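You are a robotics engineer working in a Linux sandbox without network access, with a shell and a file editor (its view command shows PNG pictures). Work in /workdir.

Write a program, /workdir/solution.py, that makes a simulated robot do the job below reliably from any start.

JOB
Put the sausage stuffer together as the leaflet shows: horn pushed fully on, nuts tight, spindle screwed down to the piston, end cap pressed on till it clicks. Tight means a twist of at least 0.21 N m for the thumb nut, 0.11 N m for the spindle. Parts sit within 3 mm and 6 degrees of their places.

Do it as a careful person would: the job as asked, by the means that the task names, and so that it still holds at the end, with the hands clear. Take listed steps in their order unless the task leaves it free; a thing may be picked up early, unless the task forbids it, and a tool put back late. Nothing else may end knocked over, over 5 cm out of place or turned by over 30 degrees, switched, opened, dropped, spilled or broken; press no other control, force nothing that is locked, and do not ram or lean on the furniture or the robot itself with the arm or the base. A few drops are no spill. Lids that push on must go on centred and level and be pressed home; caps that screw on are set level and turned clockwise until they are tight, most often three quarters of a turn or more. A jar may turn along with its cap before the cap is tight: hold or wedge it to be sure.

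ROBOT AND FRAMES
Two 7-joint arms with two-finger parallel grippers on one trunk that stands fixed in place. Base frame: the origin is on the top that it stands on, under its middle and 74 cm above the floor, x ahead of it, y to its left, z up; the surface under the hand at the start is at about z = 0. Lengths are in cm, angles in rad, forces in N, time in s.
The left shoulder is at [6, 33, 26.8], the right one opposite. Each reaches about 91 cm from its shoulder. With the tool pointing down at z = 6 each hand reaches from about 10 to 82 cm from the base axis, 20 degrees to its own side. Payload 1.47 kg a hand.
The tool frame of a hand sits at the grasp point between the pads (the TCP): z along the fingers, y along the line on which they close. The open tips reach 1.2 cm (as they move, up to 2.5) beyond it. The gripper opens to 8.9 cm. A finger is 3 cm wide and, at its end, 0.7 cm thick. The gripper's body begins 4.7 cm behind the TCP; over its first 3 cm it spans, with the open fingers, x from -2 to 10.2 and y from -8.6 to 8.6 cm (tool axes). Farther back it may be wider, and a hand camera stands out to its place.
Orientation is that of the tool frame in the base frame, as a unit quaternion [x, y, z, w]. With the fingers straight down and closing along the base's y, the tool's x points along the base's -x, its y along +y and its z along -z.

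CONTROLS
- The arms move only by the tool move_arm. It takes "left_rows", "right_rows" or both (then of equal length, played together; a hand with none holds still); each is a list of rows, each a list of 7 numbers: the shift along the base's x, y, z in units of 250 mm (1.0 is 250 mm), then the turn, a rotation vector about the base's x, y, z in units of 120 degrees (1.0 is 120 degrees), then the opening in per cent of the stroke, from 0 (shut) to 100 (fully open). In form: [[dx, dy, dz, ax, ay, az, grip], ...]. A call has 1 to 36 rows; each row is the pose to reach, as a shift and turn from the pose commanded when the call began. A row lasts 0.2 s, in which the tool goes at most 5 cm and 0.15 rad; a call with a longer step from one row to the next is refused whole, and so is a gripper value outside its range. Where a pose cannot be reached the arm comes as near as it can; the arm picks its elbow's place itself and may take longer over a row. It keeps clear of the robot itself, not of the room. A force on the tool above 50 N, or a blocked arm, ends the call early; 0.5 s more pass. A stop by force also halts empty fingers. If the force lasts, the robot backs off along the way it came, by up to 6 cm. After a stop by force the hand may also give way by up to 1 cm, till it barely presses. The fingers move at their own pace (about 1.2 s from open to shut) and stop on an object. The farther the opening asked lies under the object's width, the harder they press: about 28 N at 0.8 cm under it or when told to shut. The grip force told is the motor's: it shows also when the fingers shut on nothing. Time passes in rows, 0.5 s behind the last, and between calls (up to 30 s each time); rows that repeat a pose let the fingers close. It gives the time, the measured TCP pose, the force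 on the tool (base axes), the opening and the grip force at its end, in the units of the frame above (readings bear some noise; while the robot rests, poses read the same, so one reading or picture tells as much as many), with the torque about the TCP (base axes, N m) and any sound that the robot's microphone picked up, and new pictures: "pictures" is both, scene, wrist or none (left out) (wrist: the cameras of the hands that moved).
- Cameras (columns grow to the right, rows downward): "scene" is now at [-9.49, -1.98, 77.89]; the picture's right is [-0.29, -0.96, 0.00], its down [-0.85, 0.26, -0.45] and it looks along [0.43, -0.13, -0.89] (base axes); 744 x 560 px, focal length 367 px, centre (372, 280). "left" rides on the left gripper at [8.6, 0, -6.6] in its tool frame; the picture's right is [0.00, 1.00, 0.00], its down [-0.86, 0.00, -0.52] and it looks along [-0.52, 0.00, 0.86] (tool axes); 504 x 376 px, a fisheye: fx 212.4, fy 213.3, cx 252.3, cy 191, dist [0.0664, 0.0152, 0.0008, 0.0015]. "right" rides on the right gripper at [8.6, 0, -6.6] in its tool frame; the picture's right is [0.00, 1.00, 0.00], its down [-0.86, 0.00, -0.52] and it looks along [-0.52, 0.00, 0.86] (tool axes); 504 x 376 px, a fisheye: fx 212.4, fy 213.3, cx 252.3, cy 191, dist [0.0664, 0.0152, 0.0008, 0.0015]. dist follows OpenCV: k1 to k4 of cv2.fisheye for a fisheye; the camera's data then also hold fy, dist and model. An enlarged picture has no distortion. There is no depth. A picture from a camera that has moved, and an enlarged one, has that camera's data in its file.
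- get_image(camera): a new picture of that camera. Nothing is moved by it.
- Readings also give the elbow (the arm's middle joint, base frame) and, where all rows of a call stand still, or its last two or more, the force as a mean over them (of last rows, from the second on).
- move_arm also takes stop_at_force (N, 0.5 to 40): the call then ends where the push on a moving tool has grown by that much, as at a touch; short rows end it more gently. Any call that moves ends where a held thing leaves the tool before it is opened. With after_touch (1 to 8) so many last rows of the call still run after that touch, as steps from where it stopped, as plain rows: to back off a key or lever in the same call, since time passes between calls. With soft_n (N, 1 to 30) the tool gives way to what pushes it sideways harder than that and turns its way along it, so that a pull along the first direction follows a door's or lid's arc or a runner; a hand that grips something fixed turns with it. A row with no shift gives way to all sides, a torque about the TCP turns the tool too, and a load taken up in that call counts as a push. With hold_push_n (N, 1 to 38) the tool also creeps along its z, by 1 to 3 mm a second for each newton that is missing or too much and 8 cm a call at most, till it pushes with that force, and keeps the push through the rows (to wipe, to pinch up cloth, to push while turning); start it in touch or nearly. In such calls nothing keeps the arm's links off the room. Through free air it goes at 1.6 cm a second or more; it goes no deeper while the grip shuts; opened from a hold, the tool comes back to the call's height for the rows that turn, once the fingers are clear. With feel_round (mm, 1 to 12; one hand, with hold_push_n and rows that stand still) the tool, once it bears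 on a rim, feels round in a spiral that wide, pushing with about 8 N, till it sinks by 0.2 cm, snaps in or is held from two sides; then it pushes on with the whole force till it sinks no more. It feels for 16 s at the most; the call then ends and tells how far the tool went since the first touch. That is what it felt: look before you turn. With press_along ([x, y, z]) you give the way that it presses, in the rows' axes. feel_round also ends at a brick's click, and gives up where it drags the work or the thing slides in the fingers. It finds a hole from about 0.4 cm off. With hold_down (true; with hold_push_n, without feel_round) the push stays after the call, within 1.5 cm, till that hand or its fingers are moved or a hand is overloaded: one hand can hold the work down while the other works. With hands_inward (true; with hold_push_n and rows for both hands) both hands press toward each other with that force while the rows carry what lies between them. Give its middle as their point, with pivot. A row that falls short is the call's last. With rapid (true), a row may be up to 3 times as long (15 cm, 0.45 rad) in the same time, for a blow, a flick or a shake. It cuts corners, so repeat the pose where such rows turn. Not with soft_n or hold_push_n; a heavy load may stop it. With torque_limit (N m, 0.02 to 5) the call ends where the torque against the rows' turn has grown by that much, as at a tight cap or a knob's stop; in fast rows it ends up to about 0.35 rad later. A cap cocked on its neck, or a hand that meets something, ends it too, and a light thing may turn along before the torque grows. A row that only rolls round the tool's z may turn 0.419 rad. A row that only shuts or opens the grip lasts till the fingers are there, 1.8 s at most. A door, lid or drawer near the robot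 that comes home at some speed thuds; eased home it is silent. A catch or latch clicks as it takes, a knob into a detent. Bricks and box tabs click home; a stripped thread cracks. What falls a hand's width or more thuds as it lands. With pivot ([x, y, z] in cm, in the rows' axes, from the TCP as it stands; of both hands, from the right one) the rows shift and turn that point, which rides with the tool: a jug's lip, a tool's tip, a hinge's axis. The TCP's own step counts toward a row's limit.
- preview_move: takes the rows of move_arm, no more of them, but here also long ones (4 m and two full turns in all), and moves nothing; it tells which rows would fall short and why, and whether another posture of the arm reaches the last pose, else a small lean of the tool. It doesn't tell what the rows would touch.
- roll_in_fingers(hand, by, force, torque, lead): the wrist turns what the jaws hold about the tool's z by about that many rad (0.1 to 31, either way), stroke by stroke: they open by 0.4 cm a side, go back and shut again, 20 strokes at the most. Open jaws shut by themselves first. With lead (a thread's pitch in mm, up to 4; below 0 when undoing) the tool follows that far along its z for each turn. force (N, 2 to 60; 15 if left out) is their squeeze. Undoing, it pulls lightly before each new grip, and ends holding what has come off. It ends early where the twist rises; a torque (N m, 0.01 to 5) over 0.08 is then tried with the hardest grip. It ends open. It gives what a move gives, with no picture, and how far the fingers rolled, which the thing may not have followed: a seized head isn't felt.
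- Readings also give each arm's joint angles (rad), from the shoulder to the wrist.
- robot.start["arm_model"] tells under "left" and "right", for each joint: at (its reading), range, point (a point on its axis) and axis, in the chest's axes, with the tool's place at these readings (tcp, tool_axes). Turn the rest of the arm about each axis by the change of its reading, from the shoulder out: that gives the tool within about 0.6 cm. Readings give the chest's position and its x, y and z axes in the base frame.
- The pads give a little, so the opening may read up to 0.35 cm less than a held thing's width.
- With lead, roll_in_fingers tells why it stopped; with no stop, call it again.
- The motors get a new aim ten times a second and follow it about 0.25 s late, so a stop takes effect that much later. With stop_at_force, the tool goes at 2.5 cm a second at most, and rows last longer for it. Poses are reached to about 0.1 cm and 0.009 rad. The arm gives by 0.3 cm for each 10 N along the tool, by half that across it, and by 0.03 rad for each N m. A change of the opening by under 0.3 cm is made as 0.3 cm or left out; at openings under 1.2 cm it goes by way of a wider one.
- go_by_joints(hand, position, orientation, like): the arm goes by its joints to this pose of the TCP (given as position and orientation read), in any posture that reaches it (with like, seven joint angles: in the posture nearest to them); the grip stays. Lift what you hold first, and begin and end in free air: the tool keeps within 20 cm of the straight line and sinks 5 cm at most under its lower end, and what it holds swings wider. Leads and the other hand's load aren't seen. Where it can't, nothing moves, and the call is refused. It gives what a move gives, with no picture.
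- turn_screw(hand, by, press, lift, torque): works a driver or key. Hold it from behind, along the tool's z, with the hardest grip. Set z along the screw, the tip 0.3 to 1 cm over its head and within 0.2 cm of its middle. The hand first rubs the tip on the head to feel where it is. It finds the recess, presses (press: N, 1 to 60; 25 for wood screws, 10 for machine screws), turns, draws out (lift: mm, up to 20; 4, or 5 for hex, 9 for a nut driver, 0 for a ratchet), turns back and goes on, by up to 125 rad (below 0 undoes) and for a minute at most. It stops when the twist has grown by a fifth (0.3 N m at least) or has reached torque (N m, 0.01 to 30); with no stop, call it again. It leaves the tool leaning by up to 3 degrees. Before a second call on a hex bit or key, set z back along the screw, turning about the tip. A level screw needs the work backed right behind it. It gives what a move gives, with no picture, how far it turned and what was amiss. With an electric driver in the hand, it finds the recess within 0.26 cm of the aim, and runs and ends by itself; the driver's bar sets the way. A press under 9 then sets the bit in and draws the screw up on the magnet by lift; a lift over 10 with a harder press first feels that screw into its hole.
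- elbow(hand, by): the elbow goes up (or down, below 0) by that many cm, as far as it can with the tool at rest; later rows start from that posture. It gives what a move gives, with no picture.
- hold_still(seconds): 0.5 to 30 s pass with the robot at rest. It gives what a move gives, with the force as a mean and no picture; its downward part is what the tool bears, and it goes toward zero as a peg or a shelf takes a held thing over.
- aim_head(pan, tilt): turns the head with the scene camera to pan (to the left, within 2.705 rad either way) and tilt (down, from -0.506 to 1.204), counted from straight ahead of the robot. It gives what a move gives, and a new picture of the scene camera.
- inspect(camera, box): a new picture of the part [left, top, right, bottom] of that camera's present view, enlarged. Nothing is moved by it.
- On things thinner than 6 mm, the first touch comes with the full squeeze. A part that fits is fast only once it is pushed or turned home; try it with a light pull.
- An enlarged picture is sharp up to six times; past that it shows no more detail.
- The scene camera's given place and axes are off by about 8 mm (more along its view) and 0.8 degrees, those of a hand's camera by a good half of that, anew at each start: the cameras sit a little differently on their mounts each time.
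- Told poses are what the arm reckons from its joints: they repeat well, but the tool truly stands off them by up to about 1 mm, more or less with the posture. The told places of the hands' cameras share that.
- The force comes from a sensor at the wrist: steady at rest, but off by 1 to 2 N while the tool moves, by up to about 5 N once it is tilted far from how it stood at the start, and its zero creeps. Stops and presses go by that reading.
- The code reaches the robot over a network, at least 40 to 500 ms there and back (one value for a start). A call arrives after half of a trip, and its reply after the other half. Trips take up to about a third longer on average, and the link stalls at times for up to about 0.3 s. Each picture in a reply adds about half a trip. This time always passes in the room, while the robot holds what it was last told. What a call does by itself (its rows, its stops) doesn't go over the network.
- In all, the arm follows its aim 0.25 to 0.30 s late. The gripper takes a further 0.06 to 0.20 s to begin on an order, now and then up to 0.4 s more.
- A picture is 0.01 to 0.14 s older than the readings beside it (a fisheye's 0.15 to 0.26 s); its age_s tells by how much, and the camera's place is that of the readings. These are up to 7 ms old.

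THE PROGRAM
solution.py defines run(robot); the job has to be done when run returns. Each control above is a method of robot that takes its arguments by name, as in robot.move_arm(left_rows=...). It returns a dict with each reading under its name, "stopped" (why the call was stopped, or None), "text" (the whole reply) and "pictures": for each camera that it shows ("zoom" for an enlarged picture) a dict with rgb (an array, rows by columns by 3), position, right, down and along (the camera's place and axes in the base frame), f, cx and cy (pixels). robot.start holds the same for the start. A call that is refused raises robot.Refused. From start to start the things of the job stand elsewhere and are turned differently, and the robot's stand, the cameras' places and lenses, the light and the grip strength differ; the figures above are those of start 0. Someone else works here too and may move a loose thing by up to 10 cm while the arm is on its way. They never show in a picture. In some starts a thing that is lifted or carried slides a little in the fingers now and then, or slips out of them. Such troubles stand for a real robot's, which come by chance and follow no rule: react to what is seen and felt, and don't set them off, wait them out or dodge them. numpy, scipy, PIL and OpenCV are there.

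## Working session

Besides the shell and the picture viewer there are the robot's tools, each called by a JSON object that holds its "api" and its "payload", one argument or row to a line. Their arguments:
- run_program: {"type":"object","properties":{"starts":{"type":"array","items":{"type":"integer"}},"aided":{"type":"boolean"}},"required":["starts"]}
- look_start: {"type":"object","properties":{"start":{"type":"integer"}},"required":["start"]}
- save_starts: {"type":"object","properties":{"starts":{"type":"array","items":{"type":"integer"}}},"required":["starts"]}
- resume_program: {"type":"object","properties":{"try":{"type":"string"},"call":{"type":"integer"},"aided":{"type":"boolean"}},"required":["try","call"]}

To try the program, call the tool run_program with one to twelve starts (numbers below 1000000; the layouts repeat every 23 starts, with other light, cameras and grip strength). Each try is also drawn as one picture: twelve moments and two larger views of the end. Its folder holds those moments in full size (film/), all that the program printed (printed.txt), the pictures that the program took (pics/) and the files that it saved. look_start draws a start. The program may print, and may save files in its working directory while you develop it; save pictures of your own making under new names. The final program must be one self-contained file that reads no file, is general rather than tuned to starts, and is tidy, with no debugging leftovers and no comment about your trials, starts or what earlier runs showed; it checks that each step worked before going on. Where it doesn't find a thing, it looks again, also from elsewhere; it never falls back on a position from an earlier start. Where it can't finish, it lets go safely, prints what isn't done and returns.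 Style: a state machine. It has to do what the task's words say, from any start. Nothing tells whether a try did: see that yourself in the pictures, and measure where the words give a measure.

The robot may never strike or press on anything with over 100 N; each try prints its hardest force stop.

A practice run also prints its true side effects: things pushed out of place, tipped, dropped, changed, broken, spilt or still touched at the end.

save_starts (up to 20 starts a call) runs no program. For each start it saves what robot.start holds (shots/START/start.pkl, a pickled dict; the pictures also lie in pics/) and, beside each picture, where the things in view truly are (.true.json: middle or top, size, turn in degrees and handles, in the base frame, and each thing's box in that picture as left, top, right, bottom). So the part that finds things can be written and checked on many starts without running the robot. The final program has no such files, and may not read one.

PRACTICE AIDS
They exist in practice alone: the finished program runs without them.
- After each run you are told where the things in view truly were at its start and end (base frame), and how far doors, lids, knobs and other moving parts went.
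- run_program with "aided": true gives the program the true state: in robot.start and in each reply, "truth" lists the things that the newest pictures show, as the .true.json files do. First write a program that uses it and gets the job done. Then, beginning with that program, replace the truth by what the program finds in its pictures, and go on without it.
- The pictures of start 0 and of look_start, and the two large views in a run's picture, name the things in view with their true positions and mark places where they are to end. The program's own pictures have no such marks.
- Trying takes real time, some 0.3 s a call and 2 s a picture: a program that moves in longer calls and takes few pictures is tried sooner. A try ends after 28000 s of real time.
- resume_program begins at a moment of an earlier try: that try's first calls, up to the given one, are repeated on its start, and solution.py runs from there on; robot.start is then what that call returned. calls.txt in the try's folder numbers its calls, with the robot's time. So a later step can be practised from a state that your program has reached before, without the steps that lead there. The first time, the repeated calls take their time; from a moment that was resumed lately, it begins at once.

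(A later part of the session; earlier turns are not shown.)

{"api": "run_program", "payload": {
  "starts": [196,197,198,199,200,201,202,203,204,205,206,207]
}}

```text
start 196: the program ran to its end; ended at 1586 s after 706 calls; force stops 0; side effects: none; picture: runs/053_start196/film.png
truly, at the start (base frame, cm): stuffer base middle [29.9, 3.9, 7.9], turned -87.0 degrees; drip dish middle [9.8, 2.3, 1.1], turned -38.0 degrees; stuffer barrel middle [31.5, -14.3, 5.0], turned -132.0 degrees; stuffing horn middle [33.6, 25.2, 2.7], turned -86.0 degrees; piston middle [19.0, -38.3, 2.1], turned 9.0 degrees; crossbar middle [45.0, -29.5, 0.6], turned -80.0 degrees; spacer ring middle [25.1, 20.1, 0.4], turned -166.0 degrees; crank middle [46.7, -3.3, 2.2], turned -91.0 degrees; thumb nut middle [41.5, -16.0, 0.7], turned -51.0 degrees; thumb nut middle [37.8, -24.7, 0.7], turned 24.0 degrees; spindle middle [34.0, 18.7, 6.6], turned -86.0 degrees; end cap middle [46.3, 24.3, 0.9], turned -65.0 degrees; leaflet middle [61.3, -0.2, 13.3], turned -91.0 degrees; parts rest middle [33.7, 22.2, 1.6], turned -86.0 degrees
truly, at the end (base frame, cm): stuffer base middle [29.9, 3.9, 7.9], turned -88.0 degrees; drip dish middle [23.7, 3.7, 2.1], turned -74.0 degrees; stuffer barrel middle [32.7, 4.1, 6.0], turned -87.0 degrees; stuffing horn middle [26.3, 3.7, 5.1], turned -87.0 degrees; piston middle [34.4, 4.2, 9.9], turned -57.0 degrees; crossbar middle [34.5, 4.2, 13.6], turned -87.0 degrees; spacer ring middle [34.5, 4.1, 21.3], turned 167.0 degrees; crank middle [34.6, 1.0, 23.8], turned -87.0 degrees; thumb nut middle [34.2, 9.9, 14.9], turned -36.0 degrees; thumb nut middle [34.7, -1.7, 14.9], turned 40.0 degrees; spindle middle [34.5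, 4.2, 18.0], turned -87.0 degrees; end cap middle [34.5, 4.2, 23.6], turned -62.0 degrees
dish: the left arm was stopped in row 11 (left hand): the held thing left the tool; the commanded pose is now the measured one
barrel: the fingers don't hold it (they are 0.0 cm apart)
barrel: the fingers don't hold it (they are 2.0 cm apart)
barrel: it isn't where it was
barrel: the fingers don't hold it (they are 1.7 cm apart)
barrel: it isn't where it was
barrel: it has swung in the fingers
piston: it isn't where it was
The stuffer is put together.

start 197: the program ran to its end; ended at 1311 s after 615 calls; force stops 0; side effects: none; picture: runs/053_start197/film.png
truly, at the start (base frame, cm): stuffer base middle [30.2, -11.8, 7.9], turned -92.0 degrees; drip dish middle [13.6, -51.3, 1.1], turned -132.0 degrees; stuffer barrel middle [8.1, -20.3, 5.0], turned 154.0 degrees; stuffing horn middle [33.2, 8.5, 2.7], turned -84.0 degrees; piston middle [46.6, -42.2, 2.1], turned -47.0 degrees; crossbar middle [25.8, -28.3, 0.6], turned 15.0 degrees; spacer ring middle [23.7, 0.6, 0.4], turned 91.0 degrees; crank middle [19.8, 20.0, 2.2], turned 175.0 degrees; thumb nut middle [21.7, -49.6, 0.7], turned -112.0 degrees; thumb nut middle [40.8, -28.9, 0.7], turned 90.0 degrees; spindle middle [33.8, 2.0, 6.6], turned -84.0 degrees; end cap middle [49.1, 15.6, 0.9], turned 95.0 degrees; leaflet middle [59.2, -11.4, 13.3], turned -83.0 degrees; parts rest middle [33.4, 5.5, 1.6], turned -84.0 degrees
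truly, at the end (base frame, cm): stuffer base middle [30.3, -11.8, 7.9], turned -92.0 degrees; drip dish middle [24.0, -11.5, 2.1], turned 147.0 degrees; stuffer barrel middle [33.0, -11.9, 6.0], turned -92.0 degrees; stuffing horn middle [26.6, -11.7, 5.1], turned -91.0 degrees; piston middle [34.8, -11.9, 9.9], turned 12.0 degrees; crossbar middle [34.9, -12.0, 13.6], turned 88.0 degrees; spacer ring middle [34.9, -12.0, 21.3], turned 66.0 degrees; crank middle [35.0, -15.2, 23.8], turned -87.0 degrees; thumb nut middle [35.0, -6.2, 14.9], turned -69.0 degrees; thumb nut middle [34.6, -17.8, 14.9], turned 73.0 degrees; spindle middle [34.9, -12.0, 18.0], turned -86.0 degrees; end cap middle [34.9, -12.0, 23.6], turned 68.0 degrees
dish: the right arm was stopped in row 15 (right hand): the held thing left the tool; the commanded pose is now the measured one
The stuffer is put together.

start 198: the program ran to its end; ended at 1796 s after 720 calls; force stops 0; side effects: none; picture: runs/053_start198/film.png
truly, at the start (base frame, cm): stuffer base middle [32.9, -5.4, 7.9], turned -89.0 degrees; drip dish middle [30.1, -46.3, 1.1], turned -144.0 degrees; stuffer barrel middle [7.2, -21.4, 5.0], turned -82.0 degrees; stuffing horn middle [30.3, 15.2, 2.7], turned -118.0 degrees; piston middle [46.3, -37.9, 2.1], turned -15.0 degrees; crossbar middle [26.2, -30.2, 0.6], turned 173.0 degrees; spacer ring middle [45.3, 6.1, 0.4], turned 23.0 degrees; crank middle [11.6, 4.6, 2.2], turned -86.0 degrees; thumb nut middle [11.9, -7.7, 0.7], turned 77.0 degrees; thumb nut middle [37.2, -19.0, 0.7], turned 164.0 degrees; spindle middle [27.1, 9.5, 6.6], turned -118.0 degrees; end cap middle [18.4, 10.3, 0.9], turned -145.0 degrees; parts rest middle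 [28.8, 12.6, 1.6], turned -118.0 degrees; leaflet middle [60.0, -5.8, 13.3], turned -91.0 degrees
truly, at the end (base frame, cm): stuffer base middle [32.9, -5.4, 7.9], turned -89.0 degrees; drip dish middle [26.7, -5.5, 2.1], turned -53.0 degrees; stuffer barrel middle [35.7, -5.3, 6.0], turned -88.0 degrees; stuffing horn middle [29.2, -5.5, 5.2], turned -88.0 degrees; piston middle [37.4, -5.2, 9.9], turned 48.0 degrees; crossbar middle [37.5, -5.3, 13.6], turned -89.0 degrees; spacer ring middle [37.6, -5.3, 21.3], turned -3.0 degrees; crank middle [37.7, -8.5, 23.8], turned -86.0 degrees; thumb nut middle [37.6, -11.1, 14.9], turned 25.0 degrees; thumb nut middle [37.3, 0.5, 14.9], turned -179.0 degrees; spindle middle [37.5, -5.3, 18.0], turned -147.0 degrees; end cap middle [37.5, -5.3, 23.6], turned -135.0 degrees
crossbar: the left arm was stopped in row 4 (left hand): the held thing left the tool; the commanded pose is now the measured one
The stuffer is put together.

start 199: the program ran to its end; ended at 1270 s after 592 calls; force stops 0; side effects: none; picture: runs/053_start199/film.png
truly, at the start (base frame, cm): stuffer base middle [32.0, -16.3, 7.9], turned -59.0 degrees; drip dish middle [6.6, -22.2, 1.1], turned 30.0 degrees; stuffer barrel middle [12.0, -10.9, 5.0], turned -173.0 degrees; stuffing horn middle [21.5, 15.2, 2.7], turned -101.0 degrees; piston middle [28.9, -33.3, 2.1], turned 20.0 degrees; crossbar middle [42.3, -38.4, 0.6], turned -103.0 degrees; spacer ring middle [34.0, 16.7, 0.4], turned 41.0 degrees; crank middle [35.7, 6.0, 2.2], turned -162.0 degrees; thumb nut middle [14.6, -20.9, 0.7], turned -173.0 degrees; thumb nut middle [31.9, -43.4, 0.7], turned 101.0 degrees; spindle middle [20.2, 8.8, 6.6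], turned -101.0 degrees; end cap middle [40.5, 12.6, 0.9], turned -34.0 degrees; leaflet middle [61.0, -10.1, 13.3], turned -90.0 degrees; parts rest middle [20.9, 12.3, 1.6], turned -101.0 degrees
truly, at the end (base frame, cm): stuffer base middle [32.1, -16.3, 7.9], turned -59.0 degrees; drip dish middle [26.7, -19.6, 2.1], turned -59.0 degrees; stuffer barrel middle [34.5, -14.9, 6.0], turned -58.0 degrees; stuffing horn middle [29.0, -18.4, 5.2], turned -57.0 degrees; piston middle [35.9, -14.1, 9.9], turned 21.0 degrees; crossbar middle [35.9, -13.9, 13.6], turned -59.0 degrees; spacer ring middle [36.0, -13.9, 21.3], turned 13.0 degrees; crank middle [37.6, -16.6, 23.8], turned -58.0 degrees; thumb nut middle [38.9, -19.0, 14.9], turned -157.0 degrees; thumb nut middle [33.0, -9.0, 14.9], turned 146.0 degrees; spindle middle [35.9, -13.9, 18.0], turned -118.0 degrees; end cap middle [35.9, -13.9, 23.6], turned -61.0 degrees
The stuffer is put together.

start 200: the program ran to its end; ended at 1408 s after 576 calls; force stops 0; side effects: none; picture: runs/053_start200/film.png
truly, at the start (base frame, cm): stuffer base middle [22.1, -2.7, 7.9], turned -84.0 degrees; drip dish middle [9.6, -18.6, 1.1], turned -177.0 degrees; stuffer barrel middle [35.5, -17.6, 5.0], turned 94.0 degrees; stuffing horn middle [25.1, 21.8, 2.7], turned -80.0 degrees; piston middle [20.9, -48.0, 2.1], turned -28.0 degrees; crossbar middle [36.6, -29.1, 0.6], turned 136.0 degrees; spacer ring middle [39.7, 26.7, 0.4], turned 34.0 degrees; crank middle [38.9, 13.6, 2.2], turned 28.0 degrees; thumb nut middle [40.7, -44.7, 0.7], turned -36.0 degrees; thumb nut middle [25.8, -21.5, 0.7], turned -90.0 degrees; spindle middle [26.2, 15.4, 6.6], turned -80.0 degrees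; end cap middle [15.5, 21.5, 0.9], turned -94.0 degrees; leaflet middle [56.1, -1.8, 13.3], turned -90.0 degrees; parts rest middle [25.6, 18.8, 1.6], turned -80.0 degrees
truly, at the end (base frame, cm): stuffer base middle [22.1, -2.7, 7.9], turned -84.0 degrees; drip dish middle [15.8, -3.3, 2.1], turned -172.0 degrees; stuffer barrel middle [24.8, -2.4, 6.0], turned -84.0 degrees; stuffing horn middle [18.4, -3.1, 5.2], turned -83.0 degrees; piston middle [26.6, -2.2, 9.9], turned 40.0 degrees; crossbar middle [26.6, -2.2, 13.6], turned 96.0 degrees; spacer ring middle [26.5, -2.2, 21.3], turned -18.0 degrees; crank middle [26.9, -5.3, 23.8], turned -83.0 degrees; thumb nut middle [26.0, 3.5, 14.9], turned 10.0 degrees; thumb nut middle [27.1, -8.0, 14.9], turned -97.0 degrees; spindle middle [26.6, -2.2, 18.0], turned -83.0 degrees; end cap middle [26.6, -2.2, 23.6], turned -118.0 degrees
barrel: it isn't where it was
The stuffer is put together.

start 201: the program ran to its end; ended at 1446 s after 628 calls; force stops 0; side effects: none; picture: runs/053_start201/film.png
truly, at the start (base frame, cm): stuffer base middle [28.4, -6.1, 7.9], turned 0.0 degrees; drip dish middle [39.2, -52.7, 1.1], turned 145.0 degrees; stuffer barrel middle [9.5, -15.9, 5.0], turned -42.0 degrees; stuffing horn middle [31.2, 15.9, 2.7], turned -79.0 degrees; piston middle [15.5, -40.9, 2.1], turned -12.0 degrees; crossbar middle [41.9, -8.3, 0.6], turned 77.0 degrees; spacer ring middle [42.5, 3.8, 0.4], turned 61.0 degrees; crank middle [7.1, 9.1, 2.2], turned 2.0 degrees; thumb nut middle [31.0, -26.9, 0.7], turned -90.0 degrees; thumb nut middle [37.9, -22.2, 0.7], turned -127.0 degrees; spindle middle [32.3, 9.5, 6.6], turned -79.0 degrees; end cap middle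 [19.3, 20.8, 0.9], turned -68.0 degrees; leaflet middle [59.2, -5.8, 13.3], turned -96.0 degrees; parts rest middle [31.6, 12.9, 1.6], turned -79.0 degrees
truly, at the end (base frame, cm): stuffer base middle [28.4, -6.1, 7.9], turned 0.0 degrees; drip dish middle [28.4, -12.3, 2.1], turned -125.0 degrees; stuffer barrel middle [28.4, -3.4, 6.0], turned 0.0 degrees; stuffing horn middle [28.4, -9.7, 5.2], turned 0.0 degrees; piston middle [28.4, -1.6, 9.9], turned 113.0 degrees; crossbar middle [28.4, -1.6, 13.6], turned 0.0 degrees; spacer ring middle [28.5, -1.7, 21.3], turned 61.0 degrees; crank middle [31.6, -1.6, 23.8], turned 0.0 degrees; thumb nut middle [22.6, -1.6, 14.9], turned -48.0 degrees; thumb nut middle [34.2, -1.6, 14.9], turned -119.0 degrees; spindle middle [28.4, -1.6, 18.0], turned -59.0 degrees; end cap middle [28.4, -1.6, 23.6], turned -97.0 degrees
dish: the right arm was stopped in row 4 (right hand): the held thing left the tool; the commanded pose is now the measured one
crank: it has swung in the fingers
The stuffer is put together.

start 202: the program ran to its end; ended at 1438 s after 659 calls; force stops 0; side effects: none; picture: runs/053_start202/film.png
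truly, at the start (base frame, cm): stuffer base middle [22.9, -13.1, 7.9], turned 133.0 degrees; drip dish middle [57.9, -42.1, 1.1], turned 81.0 degrees; stuffer barrel middle [34.8, -23.0, 5.0], turned -17.0 degrees; stuffing horn middle [10.2, 6.5, 2.7], turned -50.0 degrees; piston middle [27.2, -33.9, 2.1], turned -35.0 degrees; crossbar middle [37.0, -52.4, 0.6], turned -103.0 degrees; spacer ring middle [30.3, 1.0, 0.4], turned 7.0 degrees; crank middle [23.5, 9.6, 2.2], turned 40.0 degrees; thumb nut middle [51.4, -46.2, 0.7], turned 76.0 degrees; thumb nut middle [37.4, -4.4, 0.7], turned 106.0 degrees; spindle middle [14.3, 1.4, 6.6], turned -50.0 degrees; end cap middle [9.1, 24.0, 0.9], turned 174.0 degrees; leaflet middle [46.5, 11.1, 13.3], turned -44.0 degrees; parts rest middle [12.1, 4.1, 1.6], turned -50.0 degrees
truly, at the end (base frame, cm): stuffer base middle [22.9, -13.1, 7.9], turned 133.0 degrees; drip dish middle [27.5, -8.8, 2.1], turned 157.0 degrees; stuffer barrel middle [20.9, -15.1, 6.0], turned 133.0 degrees; stuffing horn middle [25.6, -10.6, 5.1], turned 134.0 degrees; piston middle [19.7, -16.3, 9.9], turned -52.0 degrees; crossbar middle [19.5, -16.1, 13.6], turned -47.0 degrees; spacer ring middle [19.6, -16.1, 21.3], turned -7.0 degrees; crank middle [17.3, -13.8, 23.8], turned 135.0 degrees; thumb nut middle [23.5, -20.4, 14.9], turned 132.0 degrees; thumb nut middle [15.7, -11.9, 14.9], turned 104.0 degrees; spindle middle [19.5, -16.1, 18.0], turned -44.0 degrees; end cap middle [19.5, -16.1, 23.6], turned -80.0 degrees
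dish: it isn't where it was
The stuffer is put together.

start 203: the program ran to its end; ended at 1464 s after 668 calls; force stops 0; side effects: none; picture: runs/053_start203/film.png
truly, at the start (base frame, cm): stuffer base middle [30.1, 13.8, 7.9], turned -88.0 degrees; drip dish middle [44.8, -2.7, 1.1], turned -65.0 degrees; stuffer barrel middle [28.4, -3.0, 5.0], turned -88.0 degrees; stuffing horn middle [37.5, 34.8, 2.7], turned -84.0 degrees; piston middle [11.3, -18.5, 2.1], turned 163.0 degrees; crossbar middle [41.8, -21.8, 0.6], turned -47.0 degrees; spacer ring middle [45.9, 19.0, 0.4], turned 50.0 degrees; crank middle [17.4, 35.8, 2.2], turned -63.0 degrees; thumb nut middle [37.1, -6.4, 0.7], turned 112.0 degrees; thumb nut middle [17.1, 0.5, 0.7], turned -179.0 degrees; spindle middle [38.1, 28.3, 6.6], turned -84.0 degrees; end cap middle [33.5, 51.2, 0.9], turned 121.0 degrees; leaflet middle [61.1, 13.1, 13.3], turned -90.0 degrees; parts rest middle [37.7, 31.8, 1.6], turned -84.0 degrees
truly, at the end (base frame, cm): stuffer base middle [30.1, 13.8, 7.9], turned -88.0 degrees; drip dish middle [23.9, 13.5, 2.1], turned -62.0 degrees; stuffer barrel middle [33.0, 13.9, 6.0], turned -87.0 degrees; stuffing horn middle [26.5, 13.5, 5.1], turned -87.0 degrees; piston middle [34.7, 14.0, 9.9], turned -132.0 degrees; crossbar middle [34.7, 13.9, 13.6], turned -88.0 degrees; spacer ring middle [34.7, 13.9, 21.3], turned 21.0 degrees; crank middle [34.8, 10.7, 23.8], turned -88.0 degrees; thumb nut middle [34.4, 19.8, 14.9], turned 110.0 degrees; thumb nut middle [34.9, 8.2, 14.9], turned -164.0 degrees; spindle middle [34.7, 13.9, 18.0], turned -87.0 degrees; end cap middle [34.7, 13.9, 23.6], turned -100.0 degrees
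horn: the fingers don't hold it (they are 4.7 cm apart)
cap: the left arm was stopped in row 5 (left hand): the held thing left the tool; the commanded pose is now the measured one
The stuffer is put together.

start 204: the program ran to its end; ended at 724 s after 492 calls; force stops 0; side effects: none; picture: runs/053_start204/film.png
truly, at the start (base frame, cm): stuffer base middle [28.6, 3.0, 7.9], turned -93.0 degrees; drip dish middle [12.1, -44.9, 1.1], turned -9.0 degrees; stuffer barrel middle [31.8, -31.3, 5.0], turned 94.0 degrees; stuffing horn middle [20.7, 23.2, 2.7], turned -74.0 degrees; piston middle [19.7, -11.0, 2.1], turned -87.0 degrees; crossbar middle [41.0, -16.9, 0.6], turned -71.0 degrees; spacer ring middle [44.4, -3.8, 0.4], turned -10.0 degrees; crank middle [42.4, 8.0, 2.2], turned 88.0 degrees; thumb nut middle [33.3, -10.5, 0.7], turned 60.0 degrees; thumb nut middle [7.6, -21.7, 0.7], turned -134.0 degrees; spindle middle [22.4, 16.9, 6.6], turned -74.0 degrees; end cap middle [41.5, 36.0, 0.9], turned 26.0 degrees; leaflet middle [60.6, 2.1, 13.3], turned -90.0 degrees; parts rest middle [21.4, 20.3, 1.6], turned -74.0 degrees
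truly, at the end (base frame, cm): stuffer base middle [28.6, 3.0, 7.9], turned -93.0 degrees; drip dish middle [21.1, -34.4, 1.1], turned -163.0 degrees; stuffer barrel middle [31.8, -31.3, 5.0], turned 94.0 degrees; stuffing horn middle [20.7, 23.2, 2.7], turned -74.0 degrees; piston middle [19.7, -11.0, 2.1], turned -87.0 degrees; crossbar middle [41.0, -16.9, 0.6], turned -71.0 degrees; spacer ring middle [44.4, -3.8, 0.4], turned -10.0 degrees; crank middle [42.4, 8.0, 2.2], turned 88.0 degrees; thumb nut middle [33.3, -10.5, 0.7], turned 60.0 degrees; thumb nut middle [7.6, -21.7, 0.7], turned -134.0 degrees; spindle middle [22.4, 16.9, 6.6], turned -74.0 degrees; end cap middle [41.5, 36.0, 0.9], turned 26.0 degrees
dish: the right arm was stopped in row 5 (right hand): the held thing left the tool; the commanded pose is now the measured one
dish: it isn't where it was
dish: it isn't where it was
dish: it isn't where it was
dish: it isn't where it was
dish: it had to be pushed clear
dish: it isn't where it was
dish: it isn't where it was
dish: it isn't where it was
dish: it isn't where it was
dish: it had to be pushed clear
dish: it isn't where it was
dish: it isn't where it was
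dish: it isn't where it was
dish: neither hand can get at it
dish: it isn't where it was
Not done: dish, barrel, horn, piston, crossbar, first nut, second nut, spindle, ring, crank, cap

start 205: the program ran to its end; ended at 1361 s after 583 calls; force stops 0; side effects: none; picture: runs/053_start205/film.png
truly, at the start (base frame, cm): stuffer base middle [30.2, -6.3, 7.9], turned -89.0 degrees; drip dish middle [49.4, -40.1, 1.1], turned 6.0 degrees; stuffer barrel middle [15.3, -5.1, 5.0], turned -175.0 degrees; stuffing horn middle [26.5, 17.3, 2.7], turned -81.0 degrees; piston middle [41.8, -22.9, 2.1], turned -53.0 degrees; crossbar middle [27.5, -39.0, 0.6], turned 11.0 degrees; spacer ring middle [42.0, 14.4, 0.4], turned 173.0 degrees; crank middle [33.6, 26.5, 2.2], turned -175.0 degrees; thumb nut middle [33.2, -50.7, 0.7], turned -44.0 degrees; thumb nut middle [17.7, -23.0, 0.7], turned -173.0 degrees; spindle middle [27.4, 10.9, 6.6], turned -81.0 degrees; end cap middle [40.2, 6.2, 0.9], turned 131.0 degrees; leaflet middle [58.7, -7.5, 13.3], turned -89.0 degrees; parts rest middle [26.8, 14.4, 1.6], turned -81.0 degrees
truly, at the end (base frame, cm): stuffer base middle [30.2, -6.3, 7.9], turned -89.0 degrees; drip dish middle [23.9, -6.4, 2.1], turned 99.0 degrees; stuffer barrel middle [33.0, -6.2, 6.0], turned -89.0 degrees; stuffing horn middle [26.5, -6.3, 5.2], turned -89.0 degrees; piston middle [34.7, -6.1, 9.9], turned -20.0 degrees; crossbar middle [34.7, -6.1, 13.6], turned 91.0 degrees; spacer ring middle [34.7, -6.0, 21.3], turned 176.0 degrees; crank middle [34.9, -9.2, 23.8], turned -86.0 degrees; thumb nut middle [34.6, -0.3, 14.9], turned 33.0 degrees; thumb nut middle [34.8, -11.9, 14.9], turned -157.0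 degrees; spindle middle [34.7, -6.1, 18.0], turned -86.0 degrees; end cap middle [34.7, -6.1, 23.6], turned 136.0 degrees
The stuffer is put together.

start 206: the program ran to its end; ended at 1454 s after 686 calls; force stops 0; side effects: none; picture: runs/053_start206/film.png
truly, at the start (base frame, cm): stuffer base middle [33.9, 11.6, 7.9], turned 2.0 degrees; drip dish middle [9.9, -13.6, 1.1], turned 5.0 degrees; stuffer barrel middle [14.3, -2.6, 5.0], turned -147.0 degrees; stuffing horn middle [32.4, 37.9, 2.7], turned -66.0 degrees; piston middle [40.6, -20.5, 2.1], turned 8.0 degrees; crossbar middle [32.1, -7.8, 0.6], turned 53.0 degrees; spacer ring middle [17.7, 34.2, 0.4], turned 119.0 degrees; crank middle [45.8, 19.8, 2.2], turned 90.0 degrees; thumb nut middle [13.0, -26.6, 0.7], turned 131.0 degrees; thumb nut middle [21.3, -23.8, 0.7], turned -93.0 degrees; spindle middle [34.9, 31.9, 6.6], turned -66.0 degrees; end cap middle [12.1, 16.8, 0.9], turned -130.0 degrees; leaflet middle [59.3, 11.8, 13.3], turned -91.0 degrees; parts rest middle [33.5, 35.1, 1.6], turned -66.0 degrees
truly, at the end (base frame, cm): stuffer base middle [33.9, 11.7, 7.9], turned 2.0 degrees; drip dish middle [34.1, 5.4, 2.1], turned 69.0 degrees; stuffer barrel middle [33.8, 14.4, 6.0], turned 2.0 degrees; stuffing horn middle [34.0, 8.0, 5.2], turned 2.0 degrees; piston middle [33.7, 16.1, 9.9], turned 43.0 degrees; crossbar middle [33.8, 16.2, 13.6], turned -177.0 degrees; spacer ring middle [33.8, 16.2, 21.3], turned 84.0 degrees; crank middle [36.9, 16.0, 23.8], turned -3.0 degrees; thumb nut middle [39.5, 16.4, 14.9], turned 125.0 degrees; thumb nut middle [27.9, 16.0, 14.9], turned -79.0 degrees; spindle middle [33.8, 16.2, 18.0], turned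 -122.0 degrees; end cap middle [33.8, 16.2, 23.6], turned 145.0 degrees
the left arm doesn't keep to its route
cap: the right arm was stopped (right hand): the held thing left the tool; the commanded pose is now the measured one
The stuffer is put together.

start 207: the program ran to its end; ended at 1364 s after 599 calls; force stops 0; side effects: none; picture: runs/053_start207/film.png
truly, at the start (base frame, cm): stuffer base middle [31.3, -6.5, 7.9], turned -91.0 degrees; drip dish middle [13.7, -7.2, 1.1], turned 109.0 degrees; stuffer barrel middle [36.6, -21.2, 5.0], turned 72.0 degrees; stuffing horn middle [31.2, 13.8, 2.7], turned -96.0 degrees; piston middle [11.6, -46.2, 2.1], turned -88.0 degrees; crossbar middle [30.4, -43.6, 0.6], turned 25.0 degrees; spacer ring middle [41.1, 11.5, 0.4], turned -155.0 degrees; crank middle [24.1, 21.5, 2.2], turned 1.0 degrees; thumb nut middle [25.6, -28.1, 0.7], turned -2.0 degrees; thumb nut middle [46.5, -11.8, 0.7], turned 144.0 degrees; spindle middle [30.5, 7.4, 6.6], turned -96.0 degrees; end cap middle [39.7, 21.6, 0.9], turned 91.0 degrees; leaflet middle [60.6, -7.9, 13.3], turned -90.0 degrees; parts rest middle [30.8, 10.9, 1.6], turned -96.0 degrees
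truly, at the end (base frame, cm): stuffer base middle [31.3, -6.5, 7.9], turned -91.0 degrees; drip dish middle [25.1, -6.4, 2.1], turned 116.0 degrees; stuffer barrel middle [34.1, -6.5, 6.0], turned -91.0 degrees; stuffing horn middle [27.7, -6.4, 5.2], turned -91.0 degrees; piston middle [35.9, -6.5, 9.9], turned -58.0 degrees; crossbar middle [35.8, -6.5, 13.6], turned 90.0 degrees; spacer ring middle [35.9, -6.5, 21.3], turned 173.0 degrees; crank middle [35.8, -9.6, 23.8], turned -91.0 degrees; thumb nut middle [35.9, -0.7, 14.9], turned 15.0 degrees; thumb nut middle [35.8, -12.3, 14.9], turned 130.0 degrees; spindle middle [35.8, -6.5, 18.0], turned -91.0 degrees; end cap middle [35.8, -6.5, 23.6], turned 89.0 degrees
dish: the fingers don't hold it (they are 4.6 cm apart)
The stuffer is put together.
```

```bash
cd /workdir; cat /tmp/m_all.txt | grep -c "is put together"; grep -v -E "is put together|hunt|^==| legs " /tmp/m_all.txt | head; cat dev/measure.py | head -50; ls runs/053_start204; ls runs/053_start204/pics/*.png | xargs -n1 basename | tr '\n' ' '
```

```text
23
import pickle,sys
for f in ('a_geometry','b_pictures'): exec(open(f'/workdir/src/{f}.py').read())
from scipy.optimize import least_squares
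S=pickle.load(open('/workdir/runs/008_start4/shots.pkl','rb'))
try: MOUNT=pickle.load(open('/workdir/dev/mount4.pkl','rb'))
except Exception: MOUNT={'left':np.zeros(6),'right':np.zeros(6)}
def measure(idx,build,init,fixed=(),cal=False,reaches=(10,6,4,3,2,2),perview=0.0,quiet=False,S=S):
    """build(d)->(shape,pose)"""
    names=[k for k in init if k not in fixed]; pics=[Picture(S[i]) for i in idx]; n=len(names)
    x=np.r_[[init[k] for k in names],MOUNT['left'],MOUNT['right'],np.zeros(3*len(idx))]; x0=x.copy()
    def unpack(x):
        d=dict(init); d.update(zip(names,x)); sh,pose=build(d)
        cams=[p.told.nudged(x[n:n+6] if S[i]['hand']=='left' else x[n+6:n+12]).shifted(x[n+12+3*k:n+15+3*k]) for k,(p,i) in enumerate(zip(pics,idx))]
        return d,sh,pose,cams
    sig=np.r_[np.full(n,1.0),np.tile([.5,.5,.5,.01,.01,.01] if cal else [1e-5]*6,2),np.full(3*len(idx),max(perview,1e-5))]
    for reach in reaches:
        d,sh,pose,cams=unpack(x); marks=[]
        for p,c in zip(pics,cams):
            P,T=sh.outline(pose.inverse()@c.p); W=pose@P
            m=p.inside(p.project(W,c),4)&~hidden(W,c.p,placed(pose,sh.solids))
            u,nn=across(p,pose,P[m],T[m],c); off,cl=find_edges(p,u,nn,reach)
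            marks.append((m,u+off[:,None]*nn,nn,cl))
        def res(x):
            d,sh,pose,cams=unpack(x)
            return np.concatenate([np.sum((p.project(pose@sh.outline(pose.inverse()@c.p)[0][m],c)-t)*nn,1) for p,c,(m,t,nn,cl) in zip(pics,cams,marks)])
        cl=np.concatenate([m[3] for m in marks])
        r=res(x); J=np.stack([(res(x+1e-4*e)-r)/1e-4 if s>1e-4 else 0*r for e,s in zip(np.eye(len(x)),sig)],1); dx=np.zeros(len(x))
        for _ in range(6):
            rr=r+J@dx; w=cl/(1+(rr/(0.3*reach))**2)**2
            dx=-np.linalg.solve(J.T@(w[:,None]*J)+np.diag(1/sig**2),J.T@(w*r)+(x-x0)/sig**2)
        x=x+dx
    d,sh,pose,cams=unpack(x); r=res(x)
    if not quiet: print({k:round(float(d[k]),3) for k in names},'med',np.median(np.abs(r[cl>.5])).round(2),'inl',np.mean(np.abs(r)<1).round(2))
    if cal: MOUNT['left'],MOUNT['right']=x[n:n+6],x[n+6:n+12]; print('mount',x[n:n+12].round(4))
    if perview and not quiet: print('per view',x[n+12:].reshape(-1,3).std(0).round(3))
    return d,sh,pose,cams,pics
def draw(out,sel=None,cols=4,sc=1.0,name='s'):
    d,sh,pose,cams,pics=out; ims=[]
    for k,(p,c) in enumerate(zip(pics,cams)):
        if sel is not None and k not in sel: continue
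        im=cv2.resize(p.rgb[:,:,::-1].astype(np.uint8),None,fx=sc,fy=sc,interpolation=cv2.INTER_CUBIC).copy()
        P,T=visible_outline(p,sh,pose,camera=c)
        for u in p.project(pose@P,c): cv2.circle(im,tuple(int(v) for v in np.round(((u+.5)*sc-.5)*16)),12,(0,255,0),-1,cv2.LINE_AA,4)
        ims.append(im)
    while len(ims)%cols: ims.append(ims[0]*0)
    cv2.imwrite(f'/workdir/pics/{name}.png',np.vstack([np.hstack(ims[i:i+cols]) for i in range(0,len(ims),cols)]))
def ortho(i,frame,ax,lo,hi,k=30,grid=1.0,S=S):
    """view i rectified on the plane of frame's axes ax (2 idx) through its origin"""
    p=Picture(S[i],MOUNT[S[i]['hand']]); A,B=np.meshgrid(np.arange(lo[0],hi[0],1/k),np.arange(hi[1],lo[1],-1/k))
    P=np.zeros(A.shape+(3,)); P[...,ax[0]]=A; P[...,ax[1]]=B
calls.txt
film
film.png
pics
printed.txt
solution.py
000_left.png 000_right.png 000_scene.png 001_scene.png 007_scene.png 008_zoom.png 009_zoom.png 010_zoom.png 011_zoom.png 012_zoom.png 013_zoom.png 023_zoom.png 024_zoom.png 028_zoom.png 029_zoom.png 033_zoom.png 034_zoom.png 037_zoom.png 038_zoom.png 047_zoom.png 048_zoom.png 052_zoom.png 053_zoom.png 056_zoom.png 057_zoom.png 061_zoom.png 062_zoom.png 067_scene.png 068_zoom.png 069_zoom.png 070_zoom.png 071_zoom.png 072_zoom.png 073_zoom.png 081_zoom.png 088_zoom.png 095_zoom.png 102_zoom.png 108_zoom.png 111_zoom.png 125_zoom.png 137_zoom.png 138_zoom.png 144_zoom.png 148_scene.png 149_zoom.png 150_zoom.png 151_zoom.png 152_zoom.png 153_zoom.png 154_zoom.png 161_zoom.png 170_zoom.png 171_zoom.png 178_zoom.png 181_scene.png 182_zoom.png 183_zoom.png 184_zoom.png 185_zoom.png 186_zoom.png 187_zoom.png 195_zoom.png 204_zoom.png 205_zoom.png 211_zoom.png 215_scene.png 216_zoom.png 217_zoom.png 218_zoom.png 219_zoom.png 220_zoom.png 221_zoom.png 227_zoom.png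 236_zoom.png 237_zoom.png 244_zoom.png 247_scene.png 248_zoom.png 249_zoom.png 250_zoom.png 251_zoom.png 252_zoom.png 253_zoom.png 259_zoom.png 264_zoom.png 287_zoom.png 296_zoom.png 297_zoom.png 309_zoom.png 313_zoom.png 314_zoom.png 321_zoom.png 329_zoom.png 330_zoom.png 341_zoom.png 344_scene.png 345_zoom.png 346_zoom.png 347_zoom.png 348_zoom.png 349_zoom.png 350_zoom.png 354_zoom.png 358_zoom.png 359_zoom.png 362_zoom.png 363_zoom.png 369_zoom.png 371_scene.png 372_zoom.png 373_zoom.png 374_zoom.png 375_zoom.png 376_zoom.png 377_zoom.png 381_zoom.png 385_zoom.png 398_zoom.png 406_zoom.png 407_zoom.png 416_zoom.png 421_zoom.png 422_zoom.png 429_zoom.png 434_scene.png 435_zoom.png 436_zoom.png 437_zoom.png 438_zoom.png 439_zoom.png 440_zoom.png 446_zoom.png 452_zoom.png 453_zoom.png 462_zoom.png 465_scene.png 466_zoom.png 467_zoom.png 468_zoom.png 469_zoom.png 470_zoom.png 471_zoom.png 477_zoom.png 481_zoom.png 489_zoom.png 496_zoom.png 499_scene.png 500_zoom.png 501_zoom.png 502_zoom.png 503_zoom.png 504_zoom.png 505_zoom.png 510_zoom.png 519_zoom.png 526_zoom.png 530_zoom.png 531_zoom.png 
```

View /workdir/runs/053_start204/film.png

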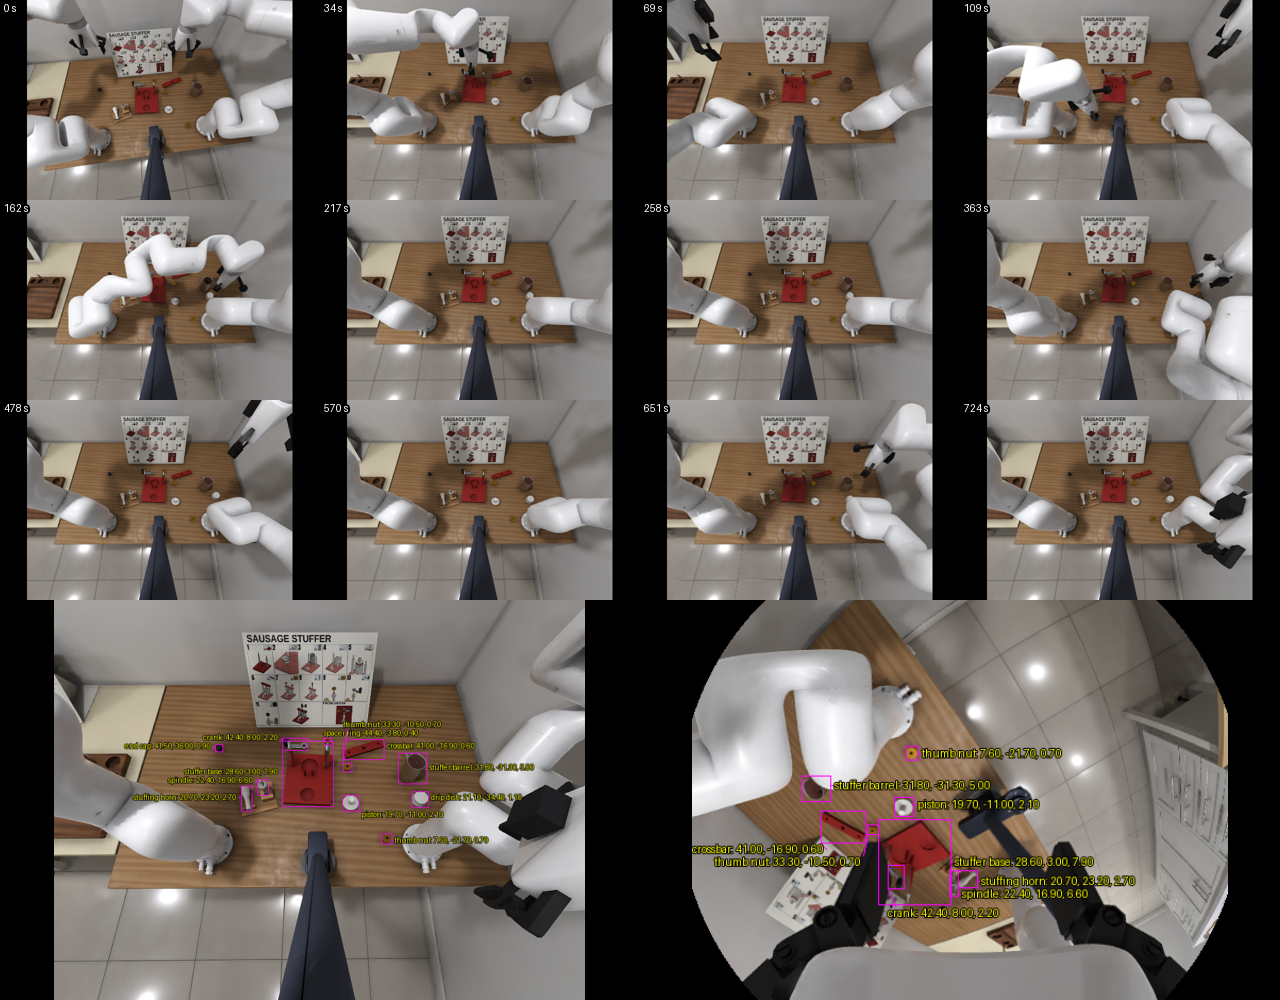

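```bash
cd /workdir; python dev/sheet.py pics/s.png 4 0.7 runs/053_start204/pics/{111,125,137,138,170,171,204,296,329,358,406,530}_zoom.png; grep -n -i "dish" src/c_parts.py; sed -n '/^FALLS/,/^$/p;/^RESCUES/,/^$/p' src/c_parts.py
```

```text
24:POST_X, AXIS_Y, DISH_Y = 5.8, 4.5, -6.3
31:     circle(2.51, PLATE_TOP, 0, DISH_Y)]
39:DISH = Shape([circle(2.6, 2.2), circle(2.3, 2.2), circle(2.2, 0)], [drum(2.2, 0, 2.2), drum(2.6, 2.0, 2.2)],
101:SHAPES = {"base": BASE, "dish": DISH, "barrel": BARREL, "horn": HORN, "piston": PISTON, "crossbar": CROSSBAR,
114:    "dish": [Fallen(DISH, 1.4, [(1.1 * UP, 4.4), (1.1 * UP, 2.2, "along")], light=ridge(1.2, 0.4, 1.6)),
115:             Fallen(DISH, PI, [(1.1 * UP, 4.4)], light=dots(1.7, 0))],
243:    Step("dish", ("base",), (0, DISH_Y, 1.0), entry=0.9, standoff=12, grip=Grip((0, 0, 1.1), 5.2, shut=4.6),
FALLS = {
    "dish": [Fallen(DISH, 1.4, [(1.1 * UP, 4.4), (1.1 * UP, 2.2, "along")], light=ridge(1.2, 0.4, 1.6)),
             Fallen(DISH, PI, [(1.1 * UP, 4.4)], light=dots(1.7, 0))],
    "barrel": [Fallen(BARREL, PI / 2, [(7 * UP, 6.0), (8.5 * UP, 6.0)], side,
                      light=np.r_[line((0, 0, 0), (0, 0, 10), 6)[0], line((0, -3, 4.2), (0, -7, 4.2), 3)[0]])
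               for side in np.linspace(-0.37, PI + 0.37, 13)],      # it can roll till its spout touches down
    "horn": [Fallen(HORN, HORN_DROOP, [], -PI / 2,
                    light=list(product((-0.6, 0.6), (2, 3.6), [0])) + [(0, y, 0) for y in (-0.5, -2, -3.6)])],
    "piston": [Fallen(PISTON, tilt, [(3 * UP, 1.8), (0.6 * UP, 5.28)],
                      light=ridge(1.5, 0.6) + [(0, 0, 2.8), (0, 0, 3.6)]) for tilt in (PI / 2, 2.11)],
    "crossbar": [Fallen(CROSSBAR, PI / 2, [(vec(x, 0, 0.6), 1.2, "along") for x in (0, -3.5, 3.5)], PI / 2,
                        red=[(x, 0, 0.6) for x in (-7, -4, -1.5, 1.5, 4, 7)])],
    "first nut": NUT_FALLS, "second nut": NUT_FALLS,
    "spindle": [Fallen(SPINDLE, 1.465, [(8.2 * UP, 2.8), (5 * UP, 1.2)],
                       light=ridge(0.7, 8.2) + [(0, 0, z) for z in (4.5, 6, 9.8)])],
    "ring": [Fallen(RING, PI / 2, [(0.4 * UP, 2.6), (0.4 * UP, 0.8, "along")], brass=ridge(0.7, 0.25, 0.55))],
    "crank": [Fallen(CRANK, 1.47, [(KNOB @ (2.6 * UP), 2.2), (vec(3.2, 0, 0.4), 0.6, "along")], side,
                     black=KNOB @ list(product((-0.4, 0.4), [0], (2, 3.4))),
                     light=[(x, 0, 0.4) for x in (-0.6, 0, 0.6, 2.5)]) for side in (-PI / 2, PI / 2)],
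    "cap": [Fallen(CAP, PI / 2, [(0.8 * UP, 2.2), (0.9 * UP, 1.8, "along")], black=ridge(0.5, 0.4, 1.2)),
            Fallen(CAP, PI, [(0.8 * UP, 2.2)], black=dots(0.7, 0.5))],
}

RESCUES = {name: [grip for fallen in falls for grip in rescues(fallen)] for name, falls in FALLS.items()}
```

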